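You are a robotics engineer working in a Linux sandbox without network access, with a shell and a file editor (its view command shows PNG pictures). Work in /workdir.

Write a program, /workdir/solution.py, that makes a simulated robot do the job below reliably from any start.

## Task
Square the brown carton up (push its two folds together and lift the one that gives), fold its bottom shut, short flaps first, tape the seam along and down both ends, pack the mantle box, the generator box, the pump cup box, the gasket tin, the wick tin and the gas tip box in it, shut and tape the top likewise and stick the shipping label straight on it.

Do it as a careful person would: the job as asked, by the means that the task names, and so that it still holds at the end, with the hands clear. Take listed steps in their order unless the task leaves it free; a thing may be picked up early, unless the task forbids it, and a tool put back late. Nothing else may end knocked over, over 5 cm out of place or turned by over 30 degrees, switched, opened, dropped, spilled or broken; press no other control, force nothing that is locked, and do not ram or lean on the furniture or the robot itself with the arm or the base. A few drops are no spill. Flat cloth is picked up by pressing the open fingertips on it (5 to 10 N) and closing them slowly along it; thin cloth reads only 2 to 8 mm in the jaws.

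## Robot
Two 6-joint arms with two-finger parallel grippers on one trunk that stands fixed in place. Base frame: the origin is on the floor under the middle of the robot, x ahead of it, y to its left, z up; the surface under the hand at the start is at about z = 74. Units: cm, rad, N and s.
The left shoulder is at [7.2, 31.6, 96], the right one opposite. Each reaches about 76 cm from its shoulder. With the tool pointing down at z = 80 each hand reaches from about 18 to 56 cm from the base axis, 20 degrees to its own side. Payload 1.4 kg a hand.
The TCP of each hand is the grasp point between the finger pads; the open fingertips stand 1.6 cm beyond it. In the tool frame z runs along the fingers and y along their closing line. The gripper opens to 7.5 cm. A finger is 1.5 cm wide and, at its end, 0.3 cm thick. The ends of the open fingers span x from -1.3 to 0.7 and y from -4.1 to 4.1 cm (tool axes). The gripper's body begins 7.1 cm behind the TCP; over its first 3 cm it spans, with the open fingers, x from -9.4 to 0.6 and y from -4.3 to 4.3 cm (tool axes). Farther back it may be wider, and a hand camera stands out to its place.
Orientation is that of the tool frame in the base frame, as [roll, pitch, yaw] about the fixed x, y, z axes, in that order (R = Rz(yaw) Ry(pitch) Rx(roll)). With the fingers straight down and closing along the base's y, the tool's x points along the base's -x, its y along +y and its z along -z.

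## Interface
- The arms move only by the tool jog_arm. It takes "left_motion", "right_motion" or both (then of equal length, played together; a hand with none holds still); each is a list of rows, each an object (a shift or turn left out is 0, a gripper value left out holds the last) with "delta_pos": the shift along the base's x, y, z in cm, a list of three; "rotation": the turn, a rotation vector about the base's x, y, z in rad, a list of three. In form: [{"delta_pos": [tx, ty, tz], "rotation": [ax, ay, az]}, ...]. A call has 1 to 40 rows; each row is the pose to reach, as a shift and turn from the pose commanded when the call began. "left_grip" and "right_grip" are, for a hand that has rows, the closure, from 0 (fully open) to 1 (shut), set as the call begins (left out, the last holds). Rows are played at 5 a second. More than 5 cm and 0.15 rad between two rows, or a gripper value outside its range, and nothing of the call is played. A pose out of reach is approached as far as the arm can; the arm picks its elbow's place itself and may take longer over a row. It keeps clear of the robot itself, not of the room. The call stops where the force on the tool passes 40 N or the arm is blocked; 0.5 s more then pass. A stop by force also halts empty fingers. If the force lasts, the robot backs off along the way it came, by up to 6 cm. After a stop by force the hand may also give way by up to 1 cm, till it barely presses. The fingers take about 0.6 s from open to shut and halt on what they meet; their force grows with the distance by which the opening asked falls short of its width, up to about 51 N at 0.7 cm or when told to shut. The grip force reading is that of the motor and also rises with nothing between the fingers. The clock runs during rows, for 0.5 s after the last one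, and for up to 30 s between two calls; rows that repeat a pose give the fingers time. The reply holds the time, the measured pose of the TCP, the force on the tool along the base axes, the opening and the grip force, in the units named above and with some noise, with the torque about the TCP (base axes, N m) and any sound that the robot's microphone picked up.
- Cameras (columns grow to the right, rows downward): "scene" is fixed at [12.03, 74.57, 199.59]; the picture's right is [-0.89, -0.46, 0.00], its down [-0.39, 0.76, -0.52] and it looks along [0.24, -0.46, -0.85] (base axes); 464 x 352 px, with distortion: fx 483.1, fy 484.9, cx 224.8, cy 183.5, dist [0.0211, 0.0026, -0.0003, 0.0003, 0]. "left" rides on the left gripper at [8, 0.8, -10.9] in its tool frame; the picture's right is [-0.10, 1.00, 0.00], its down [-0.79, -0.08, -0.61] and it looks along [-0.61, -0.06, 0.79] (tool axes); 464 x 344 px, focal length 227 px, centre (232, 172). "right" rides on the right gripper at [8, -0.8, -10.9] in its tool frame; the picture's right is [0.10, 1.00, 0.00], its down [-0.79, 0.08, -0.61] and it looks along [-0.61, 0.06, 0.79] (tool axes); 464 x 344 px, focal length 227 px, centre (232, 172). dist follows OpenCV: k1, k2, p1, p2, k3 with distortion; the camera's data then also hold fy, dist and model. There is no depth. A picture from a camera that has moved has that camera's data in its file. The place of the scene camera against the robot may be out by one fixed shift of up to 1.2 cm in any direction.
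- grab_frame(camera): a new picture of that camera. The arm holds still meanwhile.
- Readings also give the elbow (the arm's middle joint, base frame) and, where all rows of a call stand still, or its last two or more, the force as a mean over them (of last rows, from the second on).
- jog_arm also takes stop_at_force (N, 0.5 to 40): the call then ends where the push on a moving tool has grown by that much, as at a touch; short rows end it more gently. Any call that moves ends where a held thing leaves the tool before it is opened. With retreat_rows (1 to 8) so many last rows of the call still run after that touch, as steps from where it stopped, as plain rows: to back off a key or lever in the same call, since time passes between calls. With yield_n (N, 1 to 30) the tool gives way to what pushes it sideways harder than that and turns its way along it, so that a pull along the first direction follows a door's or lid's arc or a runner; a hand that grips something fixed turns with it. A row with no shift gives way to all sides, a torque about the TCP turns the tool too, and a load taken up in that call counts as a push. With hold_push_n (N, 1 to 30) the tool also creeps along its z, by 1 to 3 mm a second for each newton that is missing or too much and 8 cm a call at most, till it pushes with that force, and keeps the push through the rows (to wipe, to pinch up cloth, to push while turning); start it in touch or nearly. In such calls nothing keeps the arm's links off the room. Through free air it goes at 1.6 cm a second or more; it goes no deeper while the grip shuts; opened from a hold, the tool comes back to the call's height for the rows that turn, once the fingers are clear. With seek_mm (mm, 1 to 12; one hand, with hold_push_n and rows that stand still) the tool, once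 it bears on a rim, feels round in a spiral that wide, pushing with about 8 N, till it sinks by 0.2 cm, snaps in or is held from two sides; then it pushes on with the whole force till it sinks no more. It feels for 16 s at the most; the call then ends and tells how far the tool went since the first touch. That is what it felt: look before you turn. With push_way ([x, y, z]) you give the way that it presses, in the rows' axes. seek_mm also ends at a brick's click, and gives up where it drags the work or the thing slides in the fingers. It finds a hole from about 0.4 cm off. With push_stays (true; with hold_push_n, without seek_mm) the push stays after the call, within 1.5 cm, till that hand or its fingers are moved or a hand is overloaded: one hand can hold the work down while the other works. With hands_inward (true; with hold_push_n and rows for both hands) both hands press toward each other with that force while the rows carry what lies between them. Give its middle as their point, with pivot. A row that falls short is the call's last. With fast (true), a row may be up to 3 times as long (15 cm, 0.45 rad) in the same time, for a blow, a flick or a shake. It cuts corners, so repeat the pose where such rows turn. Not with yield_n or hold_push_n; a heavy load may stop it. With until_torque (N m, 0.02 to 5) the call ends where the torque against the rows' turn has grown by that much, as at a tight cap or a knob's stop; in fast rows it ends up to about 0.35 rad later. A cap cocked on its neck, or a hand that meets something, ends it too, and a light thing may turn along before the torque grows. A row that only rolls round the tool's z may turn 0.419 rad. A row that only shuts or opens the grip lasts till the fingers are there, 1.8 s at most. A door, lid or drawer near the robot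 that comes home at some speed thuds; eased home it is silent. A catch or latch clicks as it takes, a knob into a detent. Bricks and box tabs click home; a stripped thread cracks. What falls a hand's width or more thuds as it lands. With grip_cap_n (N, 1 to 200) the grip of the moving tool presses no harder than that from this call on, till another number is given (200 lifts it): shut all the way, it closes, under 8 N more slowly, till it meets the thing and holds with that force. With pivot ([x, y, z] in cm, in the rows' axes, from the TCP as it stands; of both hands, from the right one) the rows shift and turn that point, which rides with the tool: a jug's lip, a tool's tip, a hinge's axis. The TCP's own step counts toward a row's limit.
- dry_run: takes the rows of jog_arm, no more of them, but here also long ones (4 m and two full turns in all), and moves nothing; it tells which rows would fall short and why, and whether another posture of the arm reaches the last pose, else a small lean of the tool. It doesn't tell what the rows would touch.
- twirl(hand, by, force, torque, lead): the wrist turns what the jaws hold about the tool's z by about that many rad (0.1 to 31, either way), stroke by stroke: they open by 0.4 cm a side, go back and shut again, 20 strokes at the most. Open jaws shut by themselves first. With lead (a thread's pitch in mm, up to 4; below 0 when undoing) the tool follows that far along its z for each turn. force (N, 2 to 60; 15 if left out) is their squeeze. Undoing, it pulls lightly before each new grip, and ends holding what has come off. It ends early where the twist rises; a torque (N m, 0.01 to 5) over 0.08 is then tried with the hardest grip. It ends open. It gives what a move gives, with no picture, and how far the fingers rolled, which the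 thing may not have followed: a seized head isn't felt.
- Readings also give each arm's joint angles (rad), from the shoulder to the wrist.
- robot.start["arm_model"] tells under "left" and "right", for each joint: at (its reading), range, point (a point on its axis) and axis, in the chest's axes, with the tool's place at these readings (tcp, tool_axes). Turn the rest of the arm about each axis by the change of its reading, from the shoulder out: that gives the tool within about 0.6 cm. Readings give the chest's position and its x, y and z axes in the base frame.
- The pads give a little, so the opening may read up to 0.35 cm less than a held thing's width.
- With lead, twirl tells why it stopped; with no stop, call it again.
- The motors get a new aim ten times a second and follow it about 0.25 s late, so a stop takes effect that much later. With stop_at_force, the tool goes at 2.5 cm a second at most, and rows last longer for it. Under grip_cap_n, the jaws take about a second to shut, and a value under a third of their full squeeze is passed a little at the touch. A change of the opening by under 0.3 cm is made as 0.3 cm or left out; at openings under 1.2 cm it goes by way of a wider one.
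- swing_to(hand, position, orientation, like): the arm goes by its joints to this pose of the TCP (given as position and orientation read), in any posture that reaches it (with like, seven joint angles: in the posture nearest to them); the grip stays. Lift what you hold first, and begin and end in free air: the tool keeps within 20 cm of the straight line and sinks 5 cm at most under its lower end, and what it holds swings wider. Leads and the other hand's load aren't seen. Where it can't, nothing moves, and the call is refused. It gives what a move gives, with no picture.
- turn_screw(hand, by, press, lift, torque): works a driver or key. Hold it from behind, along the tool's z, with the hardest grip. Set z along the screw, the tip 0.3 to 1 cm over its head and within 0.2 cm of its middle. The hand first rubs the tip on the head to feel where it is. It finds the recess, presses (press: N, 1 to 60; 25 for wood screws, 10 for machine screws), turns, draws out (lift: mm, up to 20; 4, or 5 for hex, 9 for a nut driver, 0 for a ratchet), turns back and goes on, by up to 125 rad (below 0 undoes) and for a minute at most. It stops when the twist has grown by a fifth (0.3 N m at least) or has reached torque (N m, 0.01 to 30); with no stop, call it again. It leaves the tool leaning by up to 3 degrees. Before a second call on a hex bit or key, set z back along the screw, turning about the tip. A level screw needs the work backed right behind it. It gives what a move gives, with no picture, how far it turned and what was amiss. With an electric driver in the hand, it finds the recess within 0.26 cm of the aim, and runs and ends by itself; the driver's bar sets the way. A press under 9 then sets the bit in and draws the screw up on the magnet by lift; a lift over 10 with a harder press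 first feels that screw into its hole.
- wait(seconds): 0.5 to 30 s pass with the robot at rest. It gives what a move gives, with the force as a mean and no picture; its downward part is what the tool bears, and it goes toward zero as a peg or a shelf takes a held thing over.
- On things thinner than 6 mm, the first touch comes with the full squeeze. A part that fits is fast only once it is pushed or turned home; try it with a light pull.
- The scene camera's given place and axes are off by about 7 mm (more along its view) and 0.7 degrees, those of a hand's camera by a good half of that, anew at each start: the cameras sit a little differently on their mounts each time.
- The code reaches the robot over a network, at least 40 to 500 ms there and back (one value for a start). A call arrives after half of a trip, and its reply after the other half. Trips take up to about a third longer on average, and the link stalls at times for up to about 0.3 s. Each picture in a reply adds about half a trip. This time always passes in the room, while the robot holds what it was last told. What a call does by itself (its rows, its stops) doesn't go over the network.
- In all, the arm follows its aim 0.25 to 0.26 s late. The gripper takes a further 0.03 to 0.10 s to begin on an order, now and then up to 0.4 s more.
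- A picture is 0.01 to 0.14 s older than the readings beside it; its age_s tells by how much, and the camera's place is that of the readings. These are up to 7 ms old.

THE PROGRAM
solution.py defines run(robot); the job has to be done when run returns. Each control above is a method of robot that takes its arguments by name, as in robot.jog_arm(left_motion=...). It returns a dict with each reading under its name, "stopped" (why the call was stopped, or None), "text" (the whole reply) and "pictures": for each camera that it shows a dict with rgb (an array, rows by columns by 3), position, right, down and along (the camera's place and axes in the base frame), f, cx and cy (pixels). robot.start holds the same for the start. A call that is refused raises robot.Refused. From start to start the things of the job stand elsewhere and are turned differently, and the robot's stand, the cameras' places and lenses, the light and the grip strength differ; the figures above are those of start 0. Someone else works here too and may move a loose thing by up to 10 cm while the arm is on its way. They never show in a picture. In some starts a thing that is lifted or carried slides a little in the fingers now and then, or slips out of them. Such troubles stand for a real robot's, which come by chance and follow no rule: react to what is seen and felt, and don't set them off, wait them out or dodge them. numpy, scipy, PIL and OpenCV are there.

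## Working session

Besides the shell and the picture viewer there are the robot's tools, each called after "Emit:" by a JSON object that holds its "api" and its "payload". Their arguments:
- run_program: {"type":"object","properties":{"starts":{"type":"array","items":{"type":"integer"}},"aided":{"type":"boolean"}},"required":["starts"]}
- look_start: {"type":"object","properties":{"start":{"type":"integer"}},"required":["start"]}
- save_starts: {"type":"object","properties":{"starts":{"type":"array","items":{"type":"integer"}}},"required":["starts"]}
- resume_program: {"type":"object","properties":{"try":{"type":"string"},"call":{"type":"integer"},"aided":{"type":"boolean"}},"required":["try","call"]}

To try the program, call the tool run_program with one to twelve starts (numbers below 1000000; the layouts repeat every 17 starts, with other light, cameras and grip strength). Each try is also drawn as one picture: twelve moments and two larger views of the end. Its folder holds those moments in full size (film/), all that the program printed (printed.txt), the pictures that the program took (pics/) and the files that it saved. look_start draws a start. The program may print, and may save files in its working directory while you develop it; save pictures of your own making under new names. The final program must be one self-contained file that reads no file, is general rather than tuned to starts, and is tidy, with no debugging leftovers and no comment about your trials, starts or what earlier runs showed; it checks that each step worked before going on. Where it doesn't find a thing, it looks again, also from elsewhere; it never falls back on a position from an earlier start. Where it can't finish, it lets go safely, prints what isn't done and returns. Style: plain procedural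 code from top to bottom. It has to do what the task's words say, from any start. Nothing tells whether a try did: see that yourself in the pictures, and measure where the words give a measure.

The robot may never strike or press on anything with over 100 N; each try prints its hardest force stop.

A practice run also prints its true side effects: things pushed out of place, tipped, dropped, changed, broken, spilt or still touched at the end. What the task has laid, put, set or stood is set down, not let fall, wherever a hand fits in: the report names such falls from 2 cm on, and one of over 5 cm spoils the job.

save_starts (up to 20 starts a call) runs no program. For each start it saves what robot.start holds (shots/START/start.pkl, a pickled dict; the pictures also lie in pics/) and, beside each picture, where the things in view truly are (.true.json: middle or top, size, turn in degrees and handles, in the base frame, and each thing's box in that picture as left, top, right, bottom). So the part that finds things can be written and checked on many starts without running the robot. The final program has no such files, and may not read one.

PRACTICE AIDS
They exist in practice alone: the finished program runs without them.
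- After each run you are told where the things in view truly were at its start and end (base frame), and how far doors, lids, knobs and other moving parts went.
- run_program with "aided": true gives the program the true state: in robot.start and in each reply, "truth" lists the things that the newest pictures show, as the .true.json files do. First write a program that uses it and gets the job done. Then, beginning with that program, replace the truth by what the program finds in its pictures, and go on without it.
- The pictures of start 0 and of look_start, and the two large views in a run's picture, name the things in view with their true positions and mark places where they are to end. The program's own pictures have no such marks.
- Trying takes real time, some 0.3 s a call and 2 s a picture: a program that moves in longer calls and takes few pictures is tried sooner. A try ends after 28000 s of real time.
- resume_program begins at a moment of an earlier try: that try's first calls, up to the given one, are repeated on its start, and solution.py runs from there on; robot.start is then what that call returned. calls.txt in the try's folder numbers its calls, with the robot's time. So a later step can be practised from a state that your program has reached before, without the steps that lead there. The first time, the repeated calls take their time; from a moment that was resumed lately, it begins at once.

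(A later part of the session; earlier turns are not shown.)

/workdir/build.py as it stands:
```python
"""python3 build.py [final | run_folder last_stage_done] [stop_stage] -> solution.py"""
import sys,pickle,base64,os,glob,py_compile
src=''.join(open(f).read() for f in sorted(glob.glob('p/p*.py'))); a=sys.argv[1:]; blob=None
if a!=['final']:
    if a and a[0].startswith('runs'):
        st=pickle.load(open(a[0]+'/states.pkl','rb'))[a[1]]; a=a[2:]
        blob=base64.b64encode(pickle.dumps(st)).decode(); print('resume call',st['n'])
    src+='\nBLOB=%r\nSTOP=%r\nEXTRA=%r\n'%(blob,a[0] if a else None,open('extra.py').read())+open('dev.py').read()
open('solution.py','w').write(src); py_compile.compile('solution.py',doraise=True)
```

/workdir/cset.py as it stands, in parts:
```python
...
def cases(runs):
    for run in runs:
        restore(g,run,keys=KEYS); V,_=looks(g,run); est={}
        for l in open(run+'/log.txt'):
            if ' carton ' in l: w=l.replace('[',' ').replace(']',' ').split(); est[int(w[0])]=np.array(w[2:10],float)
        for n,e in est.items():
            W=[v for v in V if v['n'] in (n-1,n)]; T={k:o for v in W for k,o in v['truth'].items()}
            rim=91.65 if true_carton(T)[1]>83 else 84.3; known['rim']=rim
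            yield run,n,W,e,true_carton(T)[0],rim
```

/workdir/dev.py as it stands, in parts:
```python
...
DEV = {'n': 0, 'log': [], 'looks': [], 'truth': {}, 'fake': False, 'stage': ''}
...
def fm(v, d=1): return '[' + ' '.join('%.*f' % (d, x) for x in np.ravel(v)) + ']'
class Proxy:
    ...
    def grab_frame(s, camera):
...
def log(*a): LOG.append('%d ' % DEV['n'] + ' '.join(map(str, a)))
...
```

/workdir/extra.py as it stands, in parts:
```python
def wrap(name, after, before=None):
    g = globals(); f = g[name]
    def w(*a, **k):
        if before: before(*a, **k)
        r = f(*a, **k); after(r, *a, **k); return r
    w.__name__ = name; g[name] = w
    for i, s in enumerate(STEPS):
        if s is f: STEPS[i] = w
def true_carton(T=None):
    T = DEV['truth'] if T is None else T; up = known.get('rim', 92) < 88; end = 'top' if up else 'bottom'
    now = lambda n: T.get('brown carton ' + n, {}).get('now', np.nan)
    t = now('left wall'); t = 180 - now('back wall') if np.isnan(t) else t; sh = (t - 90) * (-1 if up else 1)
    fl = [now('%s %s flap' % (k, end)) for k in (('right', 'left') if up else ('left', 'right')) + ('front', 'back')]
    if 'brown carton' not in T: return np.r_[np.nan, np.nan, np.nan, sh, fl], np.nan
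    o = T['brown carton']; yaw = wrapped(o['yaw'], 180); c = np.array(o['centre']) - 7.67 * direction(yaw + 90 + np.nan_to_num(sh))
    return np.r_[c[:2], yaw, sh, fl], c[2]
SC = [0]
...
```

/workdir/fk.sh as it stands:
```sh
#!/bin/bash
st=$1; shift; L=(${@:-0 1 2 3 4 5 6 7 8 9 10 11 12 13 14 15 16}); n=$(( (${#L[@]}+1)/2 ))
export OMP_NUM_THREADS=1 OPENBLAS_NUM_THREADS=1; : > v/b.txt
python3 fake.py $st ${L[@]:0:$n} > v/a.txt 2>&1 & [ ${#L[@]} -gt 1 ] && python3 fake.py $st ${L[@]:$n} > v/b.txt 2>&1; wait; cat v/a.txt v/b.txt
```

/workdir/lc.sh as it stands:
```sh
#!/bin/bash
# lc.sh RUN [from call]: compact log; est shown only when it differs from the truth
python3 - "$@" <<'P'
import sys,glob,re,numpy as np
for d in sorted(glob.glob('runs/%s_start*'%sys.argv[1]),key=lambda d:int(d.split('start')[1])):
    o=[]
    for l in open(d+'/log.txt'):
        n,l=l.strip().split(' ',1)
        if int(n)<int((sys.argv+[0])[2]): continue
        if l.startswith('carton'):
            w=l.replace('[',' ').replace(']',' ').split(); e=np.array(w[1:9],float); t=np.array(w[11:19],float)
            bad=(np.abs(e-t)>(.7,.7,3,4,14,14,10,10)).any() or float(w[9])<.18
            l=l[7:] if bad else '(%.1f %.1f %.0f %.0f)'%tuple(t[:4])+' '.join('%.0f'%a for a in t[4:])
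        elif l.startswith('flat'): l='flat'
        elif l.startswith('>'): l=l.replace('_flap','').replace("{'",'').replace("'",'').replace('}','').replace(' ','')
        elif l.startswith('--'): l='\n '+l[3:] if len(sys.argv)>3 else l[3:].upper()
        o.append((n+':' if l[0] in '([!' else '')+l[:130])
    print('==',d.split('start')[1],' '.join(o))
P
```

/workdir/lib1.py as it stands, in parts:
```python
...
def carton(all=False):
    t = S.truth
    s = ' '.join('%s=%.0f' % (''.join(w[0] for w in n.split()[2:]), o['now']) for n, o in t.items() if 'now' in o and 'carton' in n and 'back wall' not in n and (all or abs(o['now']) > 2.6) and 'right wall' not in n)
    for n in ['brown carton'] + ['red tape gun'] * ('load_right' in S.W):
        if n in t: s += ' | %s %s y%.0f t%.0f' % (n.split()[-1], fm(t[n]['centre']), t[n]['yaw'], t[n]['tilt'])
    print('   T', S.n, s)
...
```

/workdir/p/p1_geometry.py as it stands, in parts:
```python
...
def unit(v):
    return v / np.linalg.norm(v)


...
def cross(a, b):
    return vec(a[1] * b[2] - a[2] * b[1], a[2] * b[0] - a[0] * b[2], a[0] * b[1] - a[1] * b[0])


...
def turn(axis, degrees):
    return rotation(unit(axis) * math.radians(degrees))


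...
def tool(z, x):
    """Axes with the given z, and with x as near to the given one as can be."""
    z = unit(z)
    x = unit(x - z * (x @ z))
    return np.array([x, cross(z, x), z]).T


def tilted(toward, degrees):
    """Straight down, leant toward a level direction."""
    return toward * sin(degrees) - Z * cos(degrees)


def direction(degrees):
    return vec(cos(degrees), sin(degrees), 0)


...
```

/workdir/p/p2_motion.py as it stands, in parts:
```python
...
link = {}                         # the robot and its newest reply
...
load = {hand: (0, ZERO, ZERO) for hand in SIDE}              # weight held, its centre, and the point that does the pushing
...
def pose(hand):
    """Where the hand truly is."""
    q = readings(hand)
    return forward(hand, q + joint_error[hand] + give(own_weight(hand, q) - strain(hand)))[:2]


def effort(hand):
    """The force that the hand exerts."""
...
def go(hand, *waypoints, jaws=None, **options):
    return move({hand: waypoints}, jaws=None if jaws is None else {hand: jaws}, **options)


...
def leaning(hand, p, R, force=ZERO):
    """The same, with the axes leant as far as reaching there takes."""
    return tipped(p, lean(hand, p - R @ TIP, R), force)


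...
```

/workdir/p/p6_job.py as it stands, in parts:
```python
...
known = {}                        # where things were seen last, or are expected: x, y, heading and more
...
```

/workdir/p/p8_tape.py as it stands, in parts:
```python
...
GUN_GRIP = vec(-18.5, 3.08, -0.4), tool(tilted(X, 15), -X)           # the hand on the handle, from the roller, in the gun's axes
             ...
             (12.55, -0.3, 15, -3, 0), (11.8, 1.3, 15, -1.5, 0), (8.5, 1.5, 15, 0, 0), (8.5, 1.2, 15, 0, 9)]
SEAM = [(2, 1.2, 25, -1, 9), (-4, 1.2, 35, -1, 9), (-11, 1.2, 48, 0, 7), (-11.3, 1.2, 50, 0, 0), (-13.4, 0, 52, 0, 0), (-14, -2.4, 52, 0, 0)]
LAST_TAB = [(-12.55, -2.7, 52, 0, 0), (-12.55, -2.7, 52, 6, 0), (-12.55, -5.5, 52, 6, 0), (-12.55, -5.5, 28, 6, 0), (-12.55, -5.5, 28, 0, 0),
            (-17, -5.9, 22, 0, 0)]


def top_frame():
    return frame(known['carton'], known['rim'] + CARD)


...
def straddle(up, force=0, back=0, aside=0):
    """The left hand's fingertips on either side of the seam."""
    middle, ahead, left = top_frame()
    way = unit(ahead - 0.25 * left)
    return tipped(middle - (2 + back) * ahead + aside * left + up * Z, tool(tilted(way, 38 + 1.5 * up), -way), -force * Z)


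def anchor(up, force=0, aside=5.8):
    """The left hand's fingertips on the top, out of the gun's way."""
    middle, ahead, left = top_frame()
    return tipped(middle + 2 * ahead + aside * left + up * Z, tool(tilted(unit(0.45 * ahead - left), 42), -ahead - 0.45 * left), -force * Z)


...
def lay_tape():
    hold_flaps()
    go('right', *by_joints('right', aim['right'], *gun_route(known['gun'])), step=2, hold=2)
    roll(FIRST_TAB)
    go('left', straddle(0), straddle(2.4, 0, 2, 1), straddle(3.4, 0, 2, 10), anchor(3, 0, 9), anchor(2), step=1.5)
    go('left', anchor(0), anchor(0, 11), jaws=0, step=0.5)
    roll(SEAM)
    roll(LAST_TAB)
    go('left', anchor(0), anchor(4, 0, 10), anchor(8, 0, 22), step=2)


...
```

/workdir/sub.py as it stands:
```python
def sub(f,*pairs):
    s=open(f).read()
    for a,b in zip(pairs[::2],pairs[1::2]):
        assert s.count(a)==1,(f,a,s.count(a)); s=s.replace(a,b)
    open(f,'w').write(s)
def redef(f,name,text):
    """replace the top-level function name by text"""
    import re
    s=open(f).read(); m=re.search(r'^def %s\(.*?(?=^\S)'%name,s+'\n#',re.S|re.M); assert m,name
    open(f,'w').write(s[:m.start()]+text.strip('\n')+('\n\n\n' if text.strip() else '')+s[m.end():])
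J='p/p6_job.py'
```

```bash
cd /workdir && python3 - <<'P'
from sub import *
T='p/p8_tape.py'
redef(T,'anchor','''
def dab(along, aside, up, force=0):
    """The left hand's fingertips on the shut carton."""
    middle, ahead, left = top_frame()
    return leaning('left', middle + along * ahead + aside * left + up * Z, tool(tilted(direction(-68), 35), -Z), -force * Z)
''')
sub(T,"""    go('left', straddle(0), straddle(2.4, 0, 2, 1), straddle(3.4, 0, 2, 10), anchor(3, 0, 9), anchor(2), step=1.5)
    go('left', anchor(0), anchor(0, 11), jaws=0, step=0.5)
    roll(SEAM)
    roll(LAST_TAB)
    go('left', anchor(0), anchor(4, 0, 10), anchor(8, 0, 22), step=2)
""","""    go('left', straddle(0), straddle(2.4, 0, 2, 1), straddle(3.4, 0, 2, 12), dab(3, 17, 6), step=1.5)
    roll(SEAM)
    go('left', dab(7, 2, 3), dab(7, 0.5, 1.5), jaws=0, step=2)
    go('left', dab(7, 0.5, 0), dab(7, 0.5, 0, 11), step=0.5)
    roll(LAST_TAB)
    go('left', dab(7, 0.5, 0), dab(7, 4, 4), dab(3, 22, 8), step=2)
""",
"""SEAM = [(2, 1.2, 25, -1, 9), (-4, 1.2, 35, -1, 9), (-11, 1.2, 48, 0, 7), (-11.3, 1.2, 50, 0, 0), (-13.4, 0, 52, 0, 0), (-14, -2.4, 52, 0, 0)]
LAST_TAB = [(-12.55, -2.7, 52, 0, 0), (-12.55, -2.7, 52, 6, 0), (-12.55, -5.5, 52, 6, 0), (-12.55, -5.5, 28, 6, 0), (-12.55, -5.5, 28, 0, 0),
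            (-17, -5.9, 22, 0, 0)]
""","""SEAM = [(2, 1.2, 25, -1, 9), (-5.5, 1.2, 38, -1, 9)]
LAST_TAB = [(-11, 1.2, 48, 0, 7), (-11.3, 1.2, 50, 0, 0), (-13.4, 0, 52, 0, 0), (-14, -2.4, 52, 0, 0), (-12.55, -2.7, 52, 0, 0),
            (-12.55, -2.7, 52, 6, 0), (-12.55, -5.5, 52, 6, 0), (-12.55, -5.5, 28, 6, 0), (-12.55, -5.5, 28, 0, 0), (-17, -5.9, 22, 0, 0)]
""")
P
cat >> extra.py <<'E'
def true_gun(T=None):
    o = (T or DEV['truth']).get('red tape gun')
    if not o: return None
    c = np.array(o['centre']); v = np.array(o['handles'][0]) - c
    s = turn(Z, o['yaw']) @ -Y; s = turn(cross(Z, s), o['tilt'] - 90) @ s
    if o['tilt'] < 8: f = direction(o['yaw']); s = Z
    else: v = unit(v - s * (v @ s)); f = turn(s, -10.6) @ -v
    t = cross(s, f); return c + 14.16 * f - 4.85 * t, f, t
def gunpeek(tag=''):
    if DEV['fake']: return
    link['robot'].grab_frame(camera='scene'); link['robot'].grab_frame(camera='right'); g = true_gun(); t, z = true_carton(); p, R = pose('right'); o, a = GUN_GRIP; r = p + R @ (-o @ a)
    m, A, L = top_frame(); M = np.array([A, L, Z]); lam = lambda n: np.degrees(np.arcsin(n @ A))
    log('gun', tag, 'est', fm(M @ (r - m)), '%.0f' % lam(R @ a[0]), 'true', g and fm(M @ (g[0] - m)) + ' %.0f' % lam(g[1]), 'F', fm(M @ effort('right'), 0), fm(t[:2]), fm(t[2:], 0))
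_roll = roll
def roll(places):
    for p in places: _roll([p]); gunpeek(fm(p[:3]))
wrap('hold_flaps', lambda r: gunpeek('held')); wrap('take_gun', lambda r: gunpeek('up'))
wrap('see_gun', lambda r: log('gun at', fm(known['gun']), '%.2f' % SC[0], true_gun() and fm(true_gun()[0])))
E
./fk.sh fold_flaps:put_gun 0 1 2 4 5 8 10 12 15 16| cut -c1-330; python3 -c "
import pickle
for s in (3,16):
  print(list(pickle.load(open('runs/121_start%d/states.pkl'%s,'rb'))))"; ./lc.sh 121 90
```

```text
0 DONE 120 0 | fold_flap box 0.42 r body-right[33 -7 95]
1 DONE 114 0 | fold_flap box 0.42 r body-right[38 -3 95]
2 DONE 120 0 | fold_flap box 0.42 r body-right[35 -5 95] | fold_flap arms -0.38 [55 -5 91][35 -7 93]
4 DONE 113 0 | fold_flap box 0.42 r body-right[33 -7 95] | fold_flap arms -0.46 [52 -6 90][33 -9 93]
5 DONE 113 0 | fold_flap box 0.42 r body-right[33 -7 95]
8 DONE 113 0 | fold_flap box 0.42 r body-right[33 -7 95]
10 DONE 119 0 | fold_flap box 0.42 r body-right[37 -4 95]
12 DONE 120 0 | fold_flap box 0.42 r body-right[34 -5 95]
15 DONE 121 0 | fold_flap box 0.42 r body-right[35 -5 95]
16 DONE 113 0 | fold_flap box 0.42 r body-right[33 -7 95]
['survey', 'lay_out', 'hook_flap', 'square_up', '70', 'stand_up', '79', 'true_up', '86', '93', '113', '133', '140', '147', 'fold_flaps']
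['survey', 'lay_out', 'hook_flap', 'square_up', '70', 'stand_up', '79', 'true_up', '86', '93', '113', '133', '142', '149', '156', 'fold_flaps']
== 1 peek 4.6 [46.8 -1.6] [6 -3 nan 140 -1 -2] z86.7 w4.61 peek 3.4 [46.5 -1.7] [6 -3 nan 128 -1 -2] z86.6 w5.61 peek 1.8 [46.1 -1.6] [5 -3 nan 114 -1 -2] z86.6 w6.62 peek -2 [46.1 -1.6] [5 -3 68 114 -1 -2] z86.6 w7.50 105:[45.7 -1.6] [4 -2 67 45 -1 -2] 0.24 true [46.1 -1.6] [5 -3 68 114 -1 -2] z86.6 >crease1 peek 4.6 [45.4 -1.4] [6 -3 nan 142 -1 -2] z86.6 w4.56 peek 3.4 [44.6 -1.5] [4 -3 nan 126 -1 -2] z86.7 w5.59 peek 1.8 [44.5 -1.5] [4 -3 nan 120 -1 -2] z86.6 w6.59 peek -2 [44.5 -1.5] [4 -3 68 120 -1 -2] z86.6 w7.49 125:[44.1 -1.6] [3 -3 67 42 -1 -2] 0.26 true [44.5 -1.5] [4 -3 68 120 -1 -2] z86.6 >crease1 peek 4.6 [43.5 -1.6] [2 -3 nan 140 -1 -2] z86.6 w4.63 peek 3.4 [43.2 -1.8] [2 -3 nan 129 -1 -2] z86.6 w5.66 peek 1.8 [42.8 -1.8] [1 -3 nan 121 -1 -2] z86.6 w6.65 peek -2 [42.8 -1.8] [1 -3 68 121 -1 -2] z86.6 w7.50 145:[42.5 -1.8] [-1 -3 67 40 -1 -2] 0.26 true [42.8 -1.8] [1 -3 68 121 -1 -2] z86.6 >leadleft:2 154:[45.9 -1.1] [6 -3 67 40 -1 -2] 0.25 true [46.2 -1.2] [6 -3 68 101 -1 -2] z86.6 >crease1 peek 4.6 [45.5 -0.9] [7 -3 nan 142 -1 -2] z86.6 w4.58 peek 3.4 [44.9 -1.1] [6 -3 nan 128 -1 -2] z86.6 w5.59 peek 1.8 [44.7 -1.1] [6 -3 nan 120 -1 -2] z86.6 w6.59 peek -2 [44.7 -1.1] [6 -3 68 120 -1 -2] z86.6 w7.49 174:[44.2 -1.1] [4 -3 67 39 -1 -2] 0.25 true [44.7 -1.1] [6 -3 68 120 -1 -2] z86.6 >crease1 peek 4.6 [43.5 -1.3] [4 -3 nan 140 -1 -2] z86.7 w4.63 peek 3.4 [43.1 -1.4] [4 -3 nan 129 -1 -2] z86.6 w5.66 peek 1.8 [42.9 -1.4] [3 -3 nan 120 -1 -2] z86.6 w6.65 peek -2 [42.9 -1.4] [3 -3 68 120 -1 -2] z86.6 w7.50 194:[42.4 -1.4] [2 -3 66 36 -1 -2] 0.26 true [42.9 -1.4] [3 -3 68 120 -1 -2] z86.6 >leadleft:2 203:[45.7 -1.3] [6 -3 67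 36 0 -2] 0.25 true [46.1 -1.4] [6 -3 68 104 -0 -2] z86.6 >crease1 peek 4.6 [44.8 -1.5] [6 -3 nan 141 -0 -2] z86.8 w4.63 peek 3.4 [44.6 -1.5] [6 -3 nan 128 -0 -2] z86.6 w5.57 peek 1.8 [44.2 -1.5] [5 -3 nan 113 -0 -2] z86.6 w6.58 peek -2 [44.2 -1.5] [5 -3 68 113 -0 -2] z86.6 w7.48 223:[43.6 -1.6] [4 -3 67 34 -1 -2] 0.26 true [44.2 -1.5] [5 -3 68 113 -0 -2] z86.6 >fold1 230:[44.9 -0.7] [7 -1 67 50 -1 -1] 0.25 true [44.9 -0.6] [8 0 68 98 -0 -0] z86.6 >crease1 peek 4.6 [44.0 -0.6] [8 -3 nan 140 -0 -0] z86.7 w4.63 peek 3.4 [43.7 -0.6] [8 -3 nan 127 -0 -0] z86.6 w5.47 peek 1.8 [43.4 -0.7] [7 -3 nan 113 -0 -0] z86.6 w6.58 peek -2 [43.4 -0.7] [7 -3 68 113 -0 -0] z86.6 w7.48 250:[42.8 -0.7] [5 -2 66 49 -1 -1] 0.26 true [43.4 -0.7] [7 -3 68 113 -0 -0] z86.6 >leadleft:2 259:[45.7 -0.9] [5 -2 67 48 -0 -1] 0.24 true [46.1 -1.2] [6 -3 68 104 -1 -0] z86.6 >crease1 peek 4.6 [44.9 -1.2] [6 -3 nan 140 -1 -0] z86.8 w4.62 peek 3.4 [44.5 -1.3] [6 -3 nan 128 -1 -0] z86.6 w5.63 peek 1.8 [44.4 -1.3] [6 -3 nan 121 -1 -0] z86.6 w6.64 peek -2 [44.4 -1.3] [6 -3 68 121 -1 -0] z86.6 w7.50 279:[43.8 -1.2] [4 -2 66 43 -1 -1] 0.26 true [44.4 -1.3] [6 -3 68 121 -1 -0] z86.6 >crease1 peek 4.6 [43.3 -1.4] [4 -3 nan 138 -1 -0] z86.6 w4.63 peek 3.4 [42.8 -1.6] [3 -3 nan 128 -1 -0] z86.6 w5.66 peek 1.8 [42.7 -1.6] [3 -3 nan 121 -1 -0] z86.6 w6.65 peek -2 [42.7 -1.6] [3 -3 68 121 -1 -0] z86.6 w7.50 299:[42.3 -1.6] [1 -3 67 40 -1 -1] 0.26 true [42.7 -1.6] [3 -3 68 121 -1 -0] z86.6 >leadleft:2 308:[45.5 -1.3] [6 -3 67 40 -1 -1] 0.25 true [45.7 -1.3] [6 -3 68 105 -0 -0] z86.6 FAILED Trouble('the flaps do not fold')
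== 3 93:(42.8 -6.6 5 -3)69 51 -0 -2 >crease1 peek 4.6 [42.2 -6.5] [5 -3 nan 139 -0 -1] z86.6 w4.59 peek 3.4 [41.8 -6.6] [5 -3 nan 127 -0 -1] z86.7 w5.61 peek 1.8 [41.4 -6.6] [5 -3 nan 111 -0 -1] z86.6 w6.60 peek -2 [41.4 -6.6] [5 -3 69 111 -0 -1] z86.6 w7.51 113:(41.4 -6.6 5 -3)69 111 -0 -1 >crease0 peek 4.6 [41.4 -7.1] [9 -2 144 86 -0 -1] z86.7 w4.56 peek 3.4 [41.8 -7.1] [9 -2 135 86 -0 -1] z86.8 w5.58 peek 1.8 [42.4 -7.1] [9 -3 115 86 -0 -1] z86.7 w6.60 peek -2 [42.5 -7.1] [9 -3 93 86 -0 -1] z86.6 w7.51 133:(42.5 -7.1 9 -3)93 86 -0 -1 >fold2 140:(42.5 -7.2 10 -3)90 90 48 -1 >fold3 147:(42.7 -7.0 10 -2)89 88 48 48 DONE
== 5 93:(43.3 -5.8 6 -2)69 51 0 -4 >crease1 peek 4.6 [42.6 -5.5] [7 -3 nan 141 0 -4] z86.7 w4.64 peek 3.4 [42.3 -5.5] [7 -3 nan 128 0 -4] z86.7 w5.58 peek 1.8 [42.0 -5.5] [7 -3 nan 111 0 -4] z86.6 w6.59 peek -2 [42.0 -5.5] [7 -3 69 108 0 -4] z86.6 w7.49 113:[41.8 -5.9] [8 -4 67 49 1 -6] 0.24 true [42.0 -5.5] [7 -3 69 108 0 -4] z86.6 >crease1 peek 4.6 [41.0 -5.3] [8 -3 nan 141 0 -4] z86.6 w4.61 peek 3.4 [40.6 -5.4] [8 -3 nan 128 0 -4] z86.6 w5.62 peek 1.8 [40.2 -5.5] [7 -3 nan 111 0 -4] z86.6 w6.62 peek -2 [40.2 -5.5] [7 -3 69 108 0 -4] z86.6 w7.49 133:[40.2 -5.7] [9 -5 66 45 1 -6] 0.24 true [40.2 -5.5] [7 -3 69 108 0 -4] z86.6 >crease1 peek 4.6 [39.4 -5.3] [7 -3 nan 143 0 -4] z86.6 w4.43 peek 3.4 [39.2 -5.3] [8 -3 nan 127 0 -4] z86.6 w5.58 peek 1.8 [38.8 -5.4] [7 -3 nan 111 0 -4] z86.6 w6.59 peek -2 [38.8 -5.4] [7 -3 69 109 0 -4] z86.6 w7.49 153:[38.9 -5.5] [9 -6 67 44 -1 -7] 0.24 true [38.8 -5.4] [7 -3 69 109 0 -4] z86.6 >crease1 peek 4.6 [38.2 -5.4] [7 -3 nan 143 0 -4] z86.8 w4.61 peek 3.4 [37.8 -5.4] [7 -3 nan 129 0 -4] z86.6 w5.62 peek 1.8 [37.4 -5.5] [6 -3 nan 111 0 -4] z86.6 w6.62 peek -2 [37.4 -5.5] [6 -3 69 109 0 -4] z86.6 w7.49 173:[37.7 -5.5] [8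 -6 67 41 -1 -7] 0.23 true [37.4 -5.5] [6 -3 69 109 0 -4] z86.6 >leadright:3 182:[40.7 -6.3] [9 -6 67 42 -2 -7] 0.25 true [40.6 -6.2] [8 -2 69 96 0 -4] z86.6 >crease1 peek 4.6 [39.9 -6.2] [7 -3 nan 142 0 -4] z86.6 w4.61 peek 3.4 [39.6 -6.3] [7 -3 nan 129 0 -4] z86.6 w5.62 peek 1.8 [39.4 -6.3] [7 -3 nan 111 0 -4] z86.6 w6.62 peek -2 [39.4 -6.3] [7 -3 69 109 0 -4] z86.6 w7.49 202:[39.5 -6.3] [8 -6 67 39 -3 -7] 0.25 true [39.4 -6.3] [7 -3 69 109 0 -4] z86.6 >crease1 peek 4.6 [38.8 -6.2] [7 -3 nan 141 0 -4] z86.6 w4.61 peek 3.4 [38.4 -6.3] [7 -3 nan 128 0 -4] z86.6 w5.62 peek 1.8 [38.0 -6.4] [6 -3 nan 111 0 -4] z86.6 w6.62 peek -2 [38.0 -6.4] [6 -3 68 110 0 -4] z86.6 w7.49 222:[38.2 -6.4] [8 -6 67 40 -2 -6] 0.25 true [38.0 -6.4] [6 -3 68 110 0 -4] z86.6 >leadright:3 231:[40.5 -6.6] [8 -4 67 41 -3 -6] 0.24 true [40.4 -6.5] [7 -0 68 98 0 -4] z86.6 >crease1 peek 4.6 [39.8 -6.2] [8 -3 nan 141 0 -4] z86.6 w4.57 peek 3.4 [39.4 -6.3] [8 -3 nan 128 0 -4] z86.6 w5.58 peek 1.8 [39.0 -6.3] [7 -3 nan 111 0 -4] z86.6 w6.59 peek -2 [39.0 -6.3] [7 -3 68 110 0 -4] z86.6 w7.49 251:[39.2 -6.4] [9 -6 67 44 -4 -7] 0.24 true [39.0 -6.3] [7 -3 68 110 0 -4] z86.6 >crease1 peek 4.6 [38.4 -6.3] [8 -3 nan 142 0 -4] z86.6 w4.57 peek 3.4 [38.1 -6.3] [8 -3 nan 128 0 -4] z86.6 w5.62 peek 1.8 [37.8 -6.3] [7 -3 nan 111 0 -4] z86.6 w6.59 peek -2 [37.8 -6.3] [7 -3 68 109 0 -4] z86.6 w7.49 271:[37.9 -6.4] [8 -5 67 42 -4 -6] 0.25 true [37.8 -6.3] [7 -3 68 109 0 -4] z86.6 >leadright:3 280:[40.9 -6.4] [8 -5 67 43 -4 -6] 0.25 true [40.7 -6.3] [7 -1 68 98 0 -4] z86.6 >crease1 peek 4.6 [40.5 -5.7] [10 -3 nan 143 0 -4] z86.6 w4.57 peek 3.4 [39.9 -5.8] [9 -3 nan 126 0 -4] z86.6 w5.58 peek 1.8 [39.5 -5.9] [8 -3 nan 111 0 -4] z86.6 w6.59 peek -2 [39.5 -5.9] [8 -3 68 111 0 -4] z86.6 w7.49 300:[39.4 -6.2] [10 -5 66 44 -4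 -6] 0.24 true [39.5 -5.9] [8 -3 68 111 0 -4] z86.6 >crease1 peek 4.6 [38.7 -6.1] [9 -3 nan 142 0 -4] z86.7 w4.57 peek 3.4 [38.3 -6.1] [8 -3 nan 128 0 -4] z86.6 w5.58 peek 1.8 [38.0 -6.1] [8 -3 nan 111 0 -4] z86.6 w6.59 peek -2 [38.0 -6.1] [8 -3 68 110 0 -4] z86.6 w7.49 320:[38.1 -6.1] [9 -5 66 44 -5 -7] 0.24 true [38.0 -6.1] [8 -3 68 110 0 -4] z86.6 >leadright:3 329:[40.7 -6.4] [9 -4 67 46 -4 -6] 0.25 true [40.7 -6.3] [8 -1 68 99 0 -4] z86.6 FAILED Trouble('the flaps do not fold')
== 8 93:(42.9 -6.2 5 -3)69 49 0 -4 >crease1 peek 4.6 [42.4 -5.8] [7 -3 68 140 -0 -4] z86.7 w4.71 peek 3.4 [42.0 -5.9] [7 -3 68 128 -0 -4] z86.6 w5.66 peek 1.8 [41.5 -6.0] [6 -3 68 111 -0 -4] z86.6 w6.55 peek -2 [41.5 -6.0] [6 -3 68 111 -0 -4] z86.6 w7.45 113:[41.4 -6.1] [7 -3 67 43 2 -4] 0.23 true [41.5 -6.0] [6 -3 68 111 -0 -4] z86.6 >crease1 peek 4.6 [40.7 -5.8] [6 -3 68 141 -0 -4] z86.7 w4.64 peek 3.4 [40.4 -5.8] [6 -3 68 127 -0 -4] z86.6 w5.58 peek 1.8 [40.1 -5.8] [6 -3 68 112 -0 -4] z86.6 w6.59 peek -2 [40.1 -5.8] [6 -3 68 112 -0 -4] z86.6 w7.49 133:[40.2 -5.8] [7 -5 67 39 3 -5] 0.23 true [40.1 -5.8] [6 -3 68 112 -0 -4] z86.6 >crease1 peek 4.6 [39.6 -5.7] [6 -3 68 141 -0 -4] z86.6 w4.58 peek 3.4 [39.3 -5.7] [6 -3 68 127 -0 -4] z86.6 w5.60 peek 1.8 [38.9 -5.7] [5 -3 68 112 -0 -4] z86.6 w6.60 peek -2 [38.9 -5.7] [5 -3 68 112 -0 -4] z86.6 w7.50 153:[39.0 -5.7] [7 -5 67 37 2 -5] 0.24 true [38.9 -5.7] [5 -3 68 112 -0 -4] z86.6 >crease1 peek 4.6 [38.2 -5.5] [5 -3 68 141 -0 -4] z86.7 w4.58 peek 3.4 [38.0 -5.5] [5 -3 68 127 -0 -4] z86.6 w5.59 peek 1.8 [37.7 -5.5] [5 -3 68 113 -0 -4] z86.6 w6.59 peek -2 [37.7 -5.5] [5 -3 68 113 -0 -4] z86.6 w7.49 173:[37.8 -5.4] [6 -5 67 36 2 -5] 0.25 true [37.7 -5.5] [5 -3 68 113 -0 -4] z86.6 >leadright:3 182:[40.6 -6.1] [9 -4 67 36 3 -4] 0.25 true [40.6 -6.1] [7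 -1 68 96 -0 -4] z86.6 >crease1 peek 4.6 [39.9 -5.9] [8 -3 68 140 -0 -4] z86.7 w4.64 peek 3.4 [39.7 -5.9] [8 -3 68 127 -0 -4] z86.6 w5.56 peek 1.8 [39.3 -5.9] [7 -3 68 113 -0 -4] z86.6 w6.57 peek -2 [39.3 -5.9] [7 -3 68 113 -0 -4] z86.6 w7.47 202:[39.4 -6.0] [9 -5 67 40 3 -5] 0.25 true [39.3 -5.9] [7 -3 68 113 -0 -4] z86.6 >crease1 peek 4.6 [39.0 -5.6] [9 -3 68 143 -0 -4] z86.6 w4.58 peek 3.4 [38.5 -5.7] [8 -3 68 128 -0 -4] z86.6 w5.59 peek 1.8 [38.1 -5.8] [7 -3 68 113 -0 -4] z86.6 w6.59 peek -2 [38.1 -5.8] [7 -3 68 113 -0 -4] z86.6 w7.49 222:[38.3 -5.7] [9 -5 67 40 2 -5] 0.25 true [38.1 -5.8] [7 -3 68 113 -0 -4] z86.6 >leadright:3 231:[40.8 -6.1] [8 -5 67 41 3 -5] 0.25 true [40.7 -6.1] [7 -2 68 98 -0 -4] z86.6 >crease1 peek 4.6 [40.2 -6.0] [8 -3 68 141 -0 -4] z86.6 w4.56 peek 3.4 [39.9 -6.0] [8 -3 68 127 -0 -4] z86.6 w5.56 peek 1.8 [39.6 -6.0] [7 -3 68 113 -0 -4] z86.6 w6.57 peek -2 [39.6 -6.0] [7 -3 68 113 -0 -4] z86.6 w7.47 251:[39.7 -6.0] [9 -5 67 40 3 -5] 0.25 true [39.6 -6.0] [7 -3 68 113 -0 -4] z86.6 >crease1 peek 4.6 [39.1 -5.9] [8 -3 68 140 -0 -4] z86.6 w4.58 peek 3.4 [38.8 -5.9] [8 -3 68 127 -0 -4] z86.6 w5.58 peek 1.8 [38.5 -6.0] [7 -3 68 113 -0 -4] z86.6 w6.58 peek -2 [38.5 -6.0] [7 -3 68 113 -0 -4] z86.6 w7.47 271:[38.6 -5.9] [9 -5 67 40 3 -4] 0.25 true [38.5 -6.0] [7 -3 68 113 -0 -4] z86.6 >crease1 peek 4.6 [38.2 -5.7] [8 -3 68 140 -0 -4] z86.6 w4.58 peek 3.4 [37.7 -5.8] [7 -3 68 127 -0 -4] z86.6 w5.59 peek 1.8 [37.5 -5.8] [7 -3 68 114 -0 -4] z86.6 w6.59 peek -2 [37.5 -5.8] [7 -3 68 114 -0 -4] z86.6 w7.49 291:[37.6 -5.7] [8 -5 67 40 2 -5] 0.25 true [37.5 -5.8] [7 -3 68 114 -0 -4] z86.6 >leadright:3 300:[40.5 -6.1] [9 -4 67 39 3 -5] 0.24 true [40.5 -6.0] [8 -1 68 98 -0 -4] z86.6 >crease1 peek 4.6 [39.8 -5.9] [8 -3 68 141 -0 -4] z86.6 w4.58 peek 3.4 [39.5 -5.9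] [8 -3 68 128 -0 -4] z86.6 w5.58 peek 1.8 [39.2 -6.0] [7 -3 68 114 -0 -4] z86.6 w6.58 peek -2 [39.2 -6.0] [7 -3 68 114 -0 -4] z86.6 w7.47 320:[39.3 -6.0] [9 -5 67 39 3 -6] 0.24 true [39.2 -6.0] [7 -3 68 114 -0 -4] z86.6 >crease1 peek 4.6 [38.6 -5.8] [7 -3 68 141 -0 -4] z86.6 w4.58 peek 3.4 [38.3 -5.9] [7 -3 68 127 -0 -4] z86.6 w5.58 peek 1.8 [38.2 -5.9] [7 -3 68 114 -0 -4] z86.6 w6.58 peek -2 [38.2 -5.9] [7 -3 68 114 -0 -4] z86.6 w7.47 340:[38.2 -5.8] [9 -5 67 40 2 -5] 0.25 true [38.2 -5.9] [7 -3 68 114 -0 -4] z86.6 FAILED Trouble('the flaps do not fold')
== 13 93:(43.8 -5.7 5 -3)68 51 -0 -4 >crease1 peek 4.6 [43.1 -5.5] [6 -3 nan 141 -0 -4] z86.6 w4.60 peek 3.4 [42.9 -5.5] [6 -3 nan 127 -0 -4] z86.6 w5.60 peek 1.8 [42.6 -5.5] [5 -3 nan 113 -0 -4] z86.6 w6.60 peek -2 [42.6 -5.5] [5 -3 68 113 -0 -4] z86.6 w7.50 113:[42.6 -5.5] [8 -6 67 54 1 -6] 0.24 true [42.6 -5.5] [5 -3 68 113 -0 -4] z86.6 >crease1 peek 4.6 [41.7 -5.3] [6 -3 nan 142 -0 -4] z86.8 w4.62 peek 3.4 [41.5 -5.3] [6 -3 nan 128 -0 -4] z86.6 w5.65 peek 1.8 [41.3 -5.3] [5 -3 nan 113 -0 -4] z86.6 w6.65 peek -2 [41.3 -5.3] [5 -3 68 113 -0 -4] z86.6 w7.50 133:[41.3 -5.3] [8 -6 67 54 2 -6] 0.26 true [41.3 -5.3] [5 -3 68 113 -0 -4] z86.6 >crease1 peek 4.6 [40.6 -5.1] [5 -3 nan 142 -0 -4] z86.7 w4.60 peek 3.4 [40.2 -5.2] [5 -3 nan 128 -0 -4] z86.6 w5.60 peek 1.8 [40.0 -5.2] [5 -3 nan 114 -0 -4] z86.6 w6.60 peek -2 [40.0 -5.2] [5 -3 68 114 -0 -4] z86.6 w7.50 153:[39.9 -5.2] [7 -6 66 52 2 -6] 0.24 true [40.0 -5.2] [5 -3 68 114 -0 -4] z86.6 >crease1 peek 4.6 [39.3 -5.0] [4 -3 nan 142 -0 -4] z86.7 w4.58 peek 3.4 [39.0 -5.1] [4 -3 nan 128 -0 -4] z86.6 w5.60 peek 1.8 [38.7 -5.1] [3 -3 nan 114 -0 -4] z86.6 w6.60 peek -2 [38.7 -5.1] [3 -3 68 114 -0 -4] z86.6 w7.50 173:[38.6 -5.1] [6 -6 66 51 2 -6] 0.24 true [38.7 -5.1] [3 -3 68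 114 -0 -4] z86.6 >leadright:3 182:[42.0 -5.7] [8 -5 66 52 3 -5] 0.25 true [41.9 -5.9] [6 -2 68 97 -0 -3] z86.6 >crease1 peek 4.6 [41.1 -5.6] [7 -3 nan 141 -0 -3] z86.7 w4.62 peek 3.4 [40.8 -5.6] [7 -3 nan 127 -0 -3] z86.6 w5.65 peek 1.8 [40.7 -5.6] [7 -3 nan 114 -0 -3] z86.6 w6.65 peek -2 [40.7 -5.6] [7 -3 68 114 -0 -3] z86.6 w7.50 202:[40.4 -5.9] [9 -5 65 50 2 -5] 0.25 true [40.7 -5.6] [7 -3 68 114 -0 -3] z86.6 >crease1 peek 4.6 [39.6 -5.6] [6 -3 nan 142 -0 -3] z86.7 w4.58 peek 3.4 [39.4 -5.6] [6 -3 nan 128 -0 -3] z86.6 w5.60 peek 1.8 [39.2 -5.6] [5 -3 nan 114 -0 -3] z86.6 w6.60 peek -2 [39.2 -5.6] [5 -3 68 114 -0 -3] z86.6 w7.50 222:[39.1 -5.7] [8 -6 65 50 2 -5] 0.24 true [39.2 -5.6] [5 -3 68 114 -0 -3] z86.6 >leadright:3 231:[41.9 -5.3] [8 -5 67 49 2 -5] 0.25 true [41.9 -5.5] [6 -2 68 98 -0 -3] z86.6 >crease1 peek 4.6 [41.0 -5.3] [7 -3 nan 142 -0 -3] z86.8 w4.58 peek 3.4 [40.8 -5.4] [7 -3 nan 127 -0 -3] z86.6 w5.58 peek 1.8 [40.7 -5.4] [7 -3 nan 114 -0 -3] z86.6 w6.58 peek -2 [40.7 -5.4] [7 -3 68 114 -0 -3] z86.6 w7.47 251:[40.6 -5.5] [9 -6 66 48 2 -5] 0.26 true [40.7 -5.4] [7 -3 68 114 -0 -3] z86.6 >crease1 peek 4.6 [39.8 -5.4] [6 -3 nan 142 -0 -3] z86.8 w4.62 peek 3.4 [39.5 -5.5] [6 -3 nan 127 -0 -3] z86.6 w5.62 peek 1.8 [39.4 -5.5] [6 -3 nan 114 -0 -3] z86.6 w6.62 peek -2 [39.4 -5.5] [6 -3 68 114 -0 -3] z86.6 w7.50 271:[39.3 -5.5] [8 -6 65 47 2 -5] 0.24 true [39.4 -5.5] [6 -3 68 114 -0 -3] z86.6 >leadright:3 280:[41.8 -5.2] [9 -5 66 48 2 -6] 0.24 true [41.8 -5.3] [7 -2 68 99 -0 -3] z86.6 >crease1 peek 4.6 [41.1 -5.1] [7 -3 nan 139 -0 -3] z86.6 w4.62 peek 3.4 [40.9 -5.2] [7 -3 nan 127 -0 -3] z86.6 w5.65 peek 1.8 [40.5 -5.3] [6 -3 nan 115 -0 -3] z86.6 w6.65 peek -2 [40.5 -5.3] [6 -3 68 115 -0 -3] z86.6 w7.50 300:[40.6 -5.3] [9 -6 65 48 2 -6] 0.25 true [40.5 -5.3] [6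 -3 68 115 -0 -3] z86.6 >crease1 peek 4.6 [40.0 -5.2] [6 -3 nan 141 -0 -3] z86.6 w4.60 peek 3.4 [39.6 -5.3] [5 -3 nan 128 -0 -3] z86.6 w5.60 peek 1.8 [39.5 -5.3] [5 -3 nan 115 -0 -3] z86.6 w6.60 peek -2 [39.5 -5.3] [5 -3 68 115 -0 -3] z86.6 w7.50 320:[39.3 -5.4] [7 -7 65 48 2 -5] 0.24 true [39.5 -5.3] [5 -3 68 115 -0 -3] z86.6 >leadright:3 329:[41.7 -5.2] [9 -5 66 48 2 -6] 0.23 true [41.7 -5.2] [7 -1 68 99 -0 -3] z86.6 FAILED Trouble('the flaps do not fold')
== 16 93:(43.2 -6.1 5 -2)70 50 -1 -5 >crease1 peek 4.6 [42.7 -6.1] [6 -3 70 142 -1 -5] z86.6 w4.58 peek 3.4 [42.4 -6.2] [6 -3 70 130 -1 -5] z86.6 w5.59 peek 1.8 [42.0 -6.1] [5 -3 70 113 -1 -5] z86.6 w6.57 peek -2 [42.0 -6.1] [5 -3 70 113 -1 -5] z86.6 w7.48 113:[42.0 -6.1] [5 -4 67 83 -0 -5] 0.22 true [42.0 -6.1] [5 -3 70 113 -1 -5] z86.6 >crease0 peek 4.6 [42.4 -6.5] [8 -3 144 86 -1 -5] z86.6 w4.62 peek 3.4 [42.7 -6.6] [8 -3 135 86 -1 -5] z86.9 w5.65 peek 1.8 [43.2 -6.6] [8 -3 119 86 -1 -5] z86.8 w6.66 peek -2 [43.7 -6.5] [9 -3 94 86 -1 -5] z86.6 w7.46 133:(43.7 -6.5 9 -3)94 86 -1 -5 >leadright:3 142:(41.5 -6.1 5 -3)88 86 -1 -5 >fold2 149:(41.9 -6.1 6 -3)90 90 47 -5 >fold3 156:[36.8 -16.5] [2 -4 87 79 45 48] 0.15 true [41.6 -19.1] [3 0 86 87 45 -8] z74.2 DONE
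```

```bash
cd /workdir && python3 build.py && cat > lc.sh <<'E'
#!/bin/bash
# lc.sh RUN [from call or stage] [regex of lines to keep]: compact log; est shown only when it differs from the truth
python3 - "$@" <<'P'
import sys,glob,re,numpy as np
a=sys.argv+['0','.'][len(sys.argv)-2:]
for d in sorted(glob.glob('runs/%s%s'%(a[1],'' if '_' in a[1] else '_start*')),key=lambda d:int(d.split('start')[1])):
    o=[]; on=a[2].isdigit()
    for l in open(d+'/log.txt'):
        n,l=l.strip().split(' ',1)
        on=on or l=='-- '+a[2]
        if not l.startswith('FAILED') and (not on or a[2].isdigit() and int(n)<int(a[2]) or not re.search(a[3],l)): continue
        if l.startswith('carton'):
            w=l.replace('[',' ').replace(']',' ').split(); e=np.array(w[1:9],float); t=np.array(w[11:19],float)
            bad=(np.abs(e-t)>(.8,.8,3,4,28,28,10,10)).any() or float(w[9])<.18
            l=l[7:] if bad else '(%.1f %.1f %.0f %.0f)'%tuple(t[:4])+' '.join('%.0f'%a for a in t[4:])
        elif l.startswith('flat'): l='flat'
        elif l.startswith('>'): l=l.replace('_flap','').replace("{'",'').replace("'",'').replace('}','').replace(' ','')
        elif l.startswith('--'): l=l[3:].upper()
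        o.append(('\n  ' if l.startswith(('gun [','item')) else '')+(n+':' if l[0] in '([!' else '')+l[:130])
    s=' '.join(o); print('==',d.split('start')[1],s if len(s)<3500 else s[:1700]+' ... '+s[-1700:])
P
E
```

```text
(no output)
```

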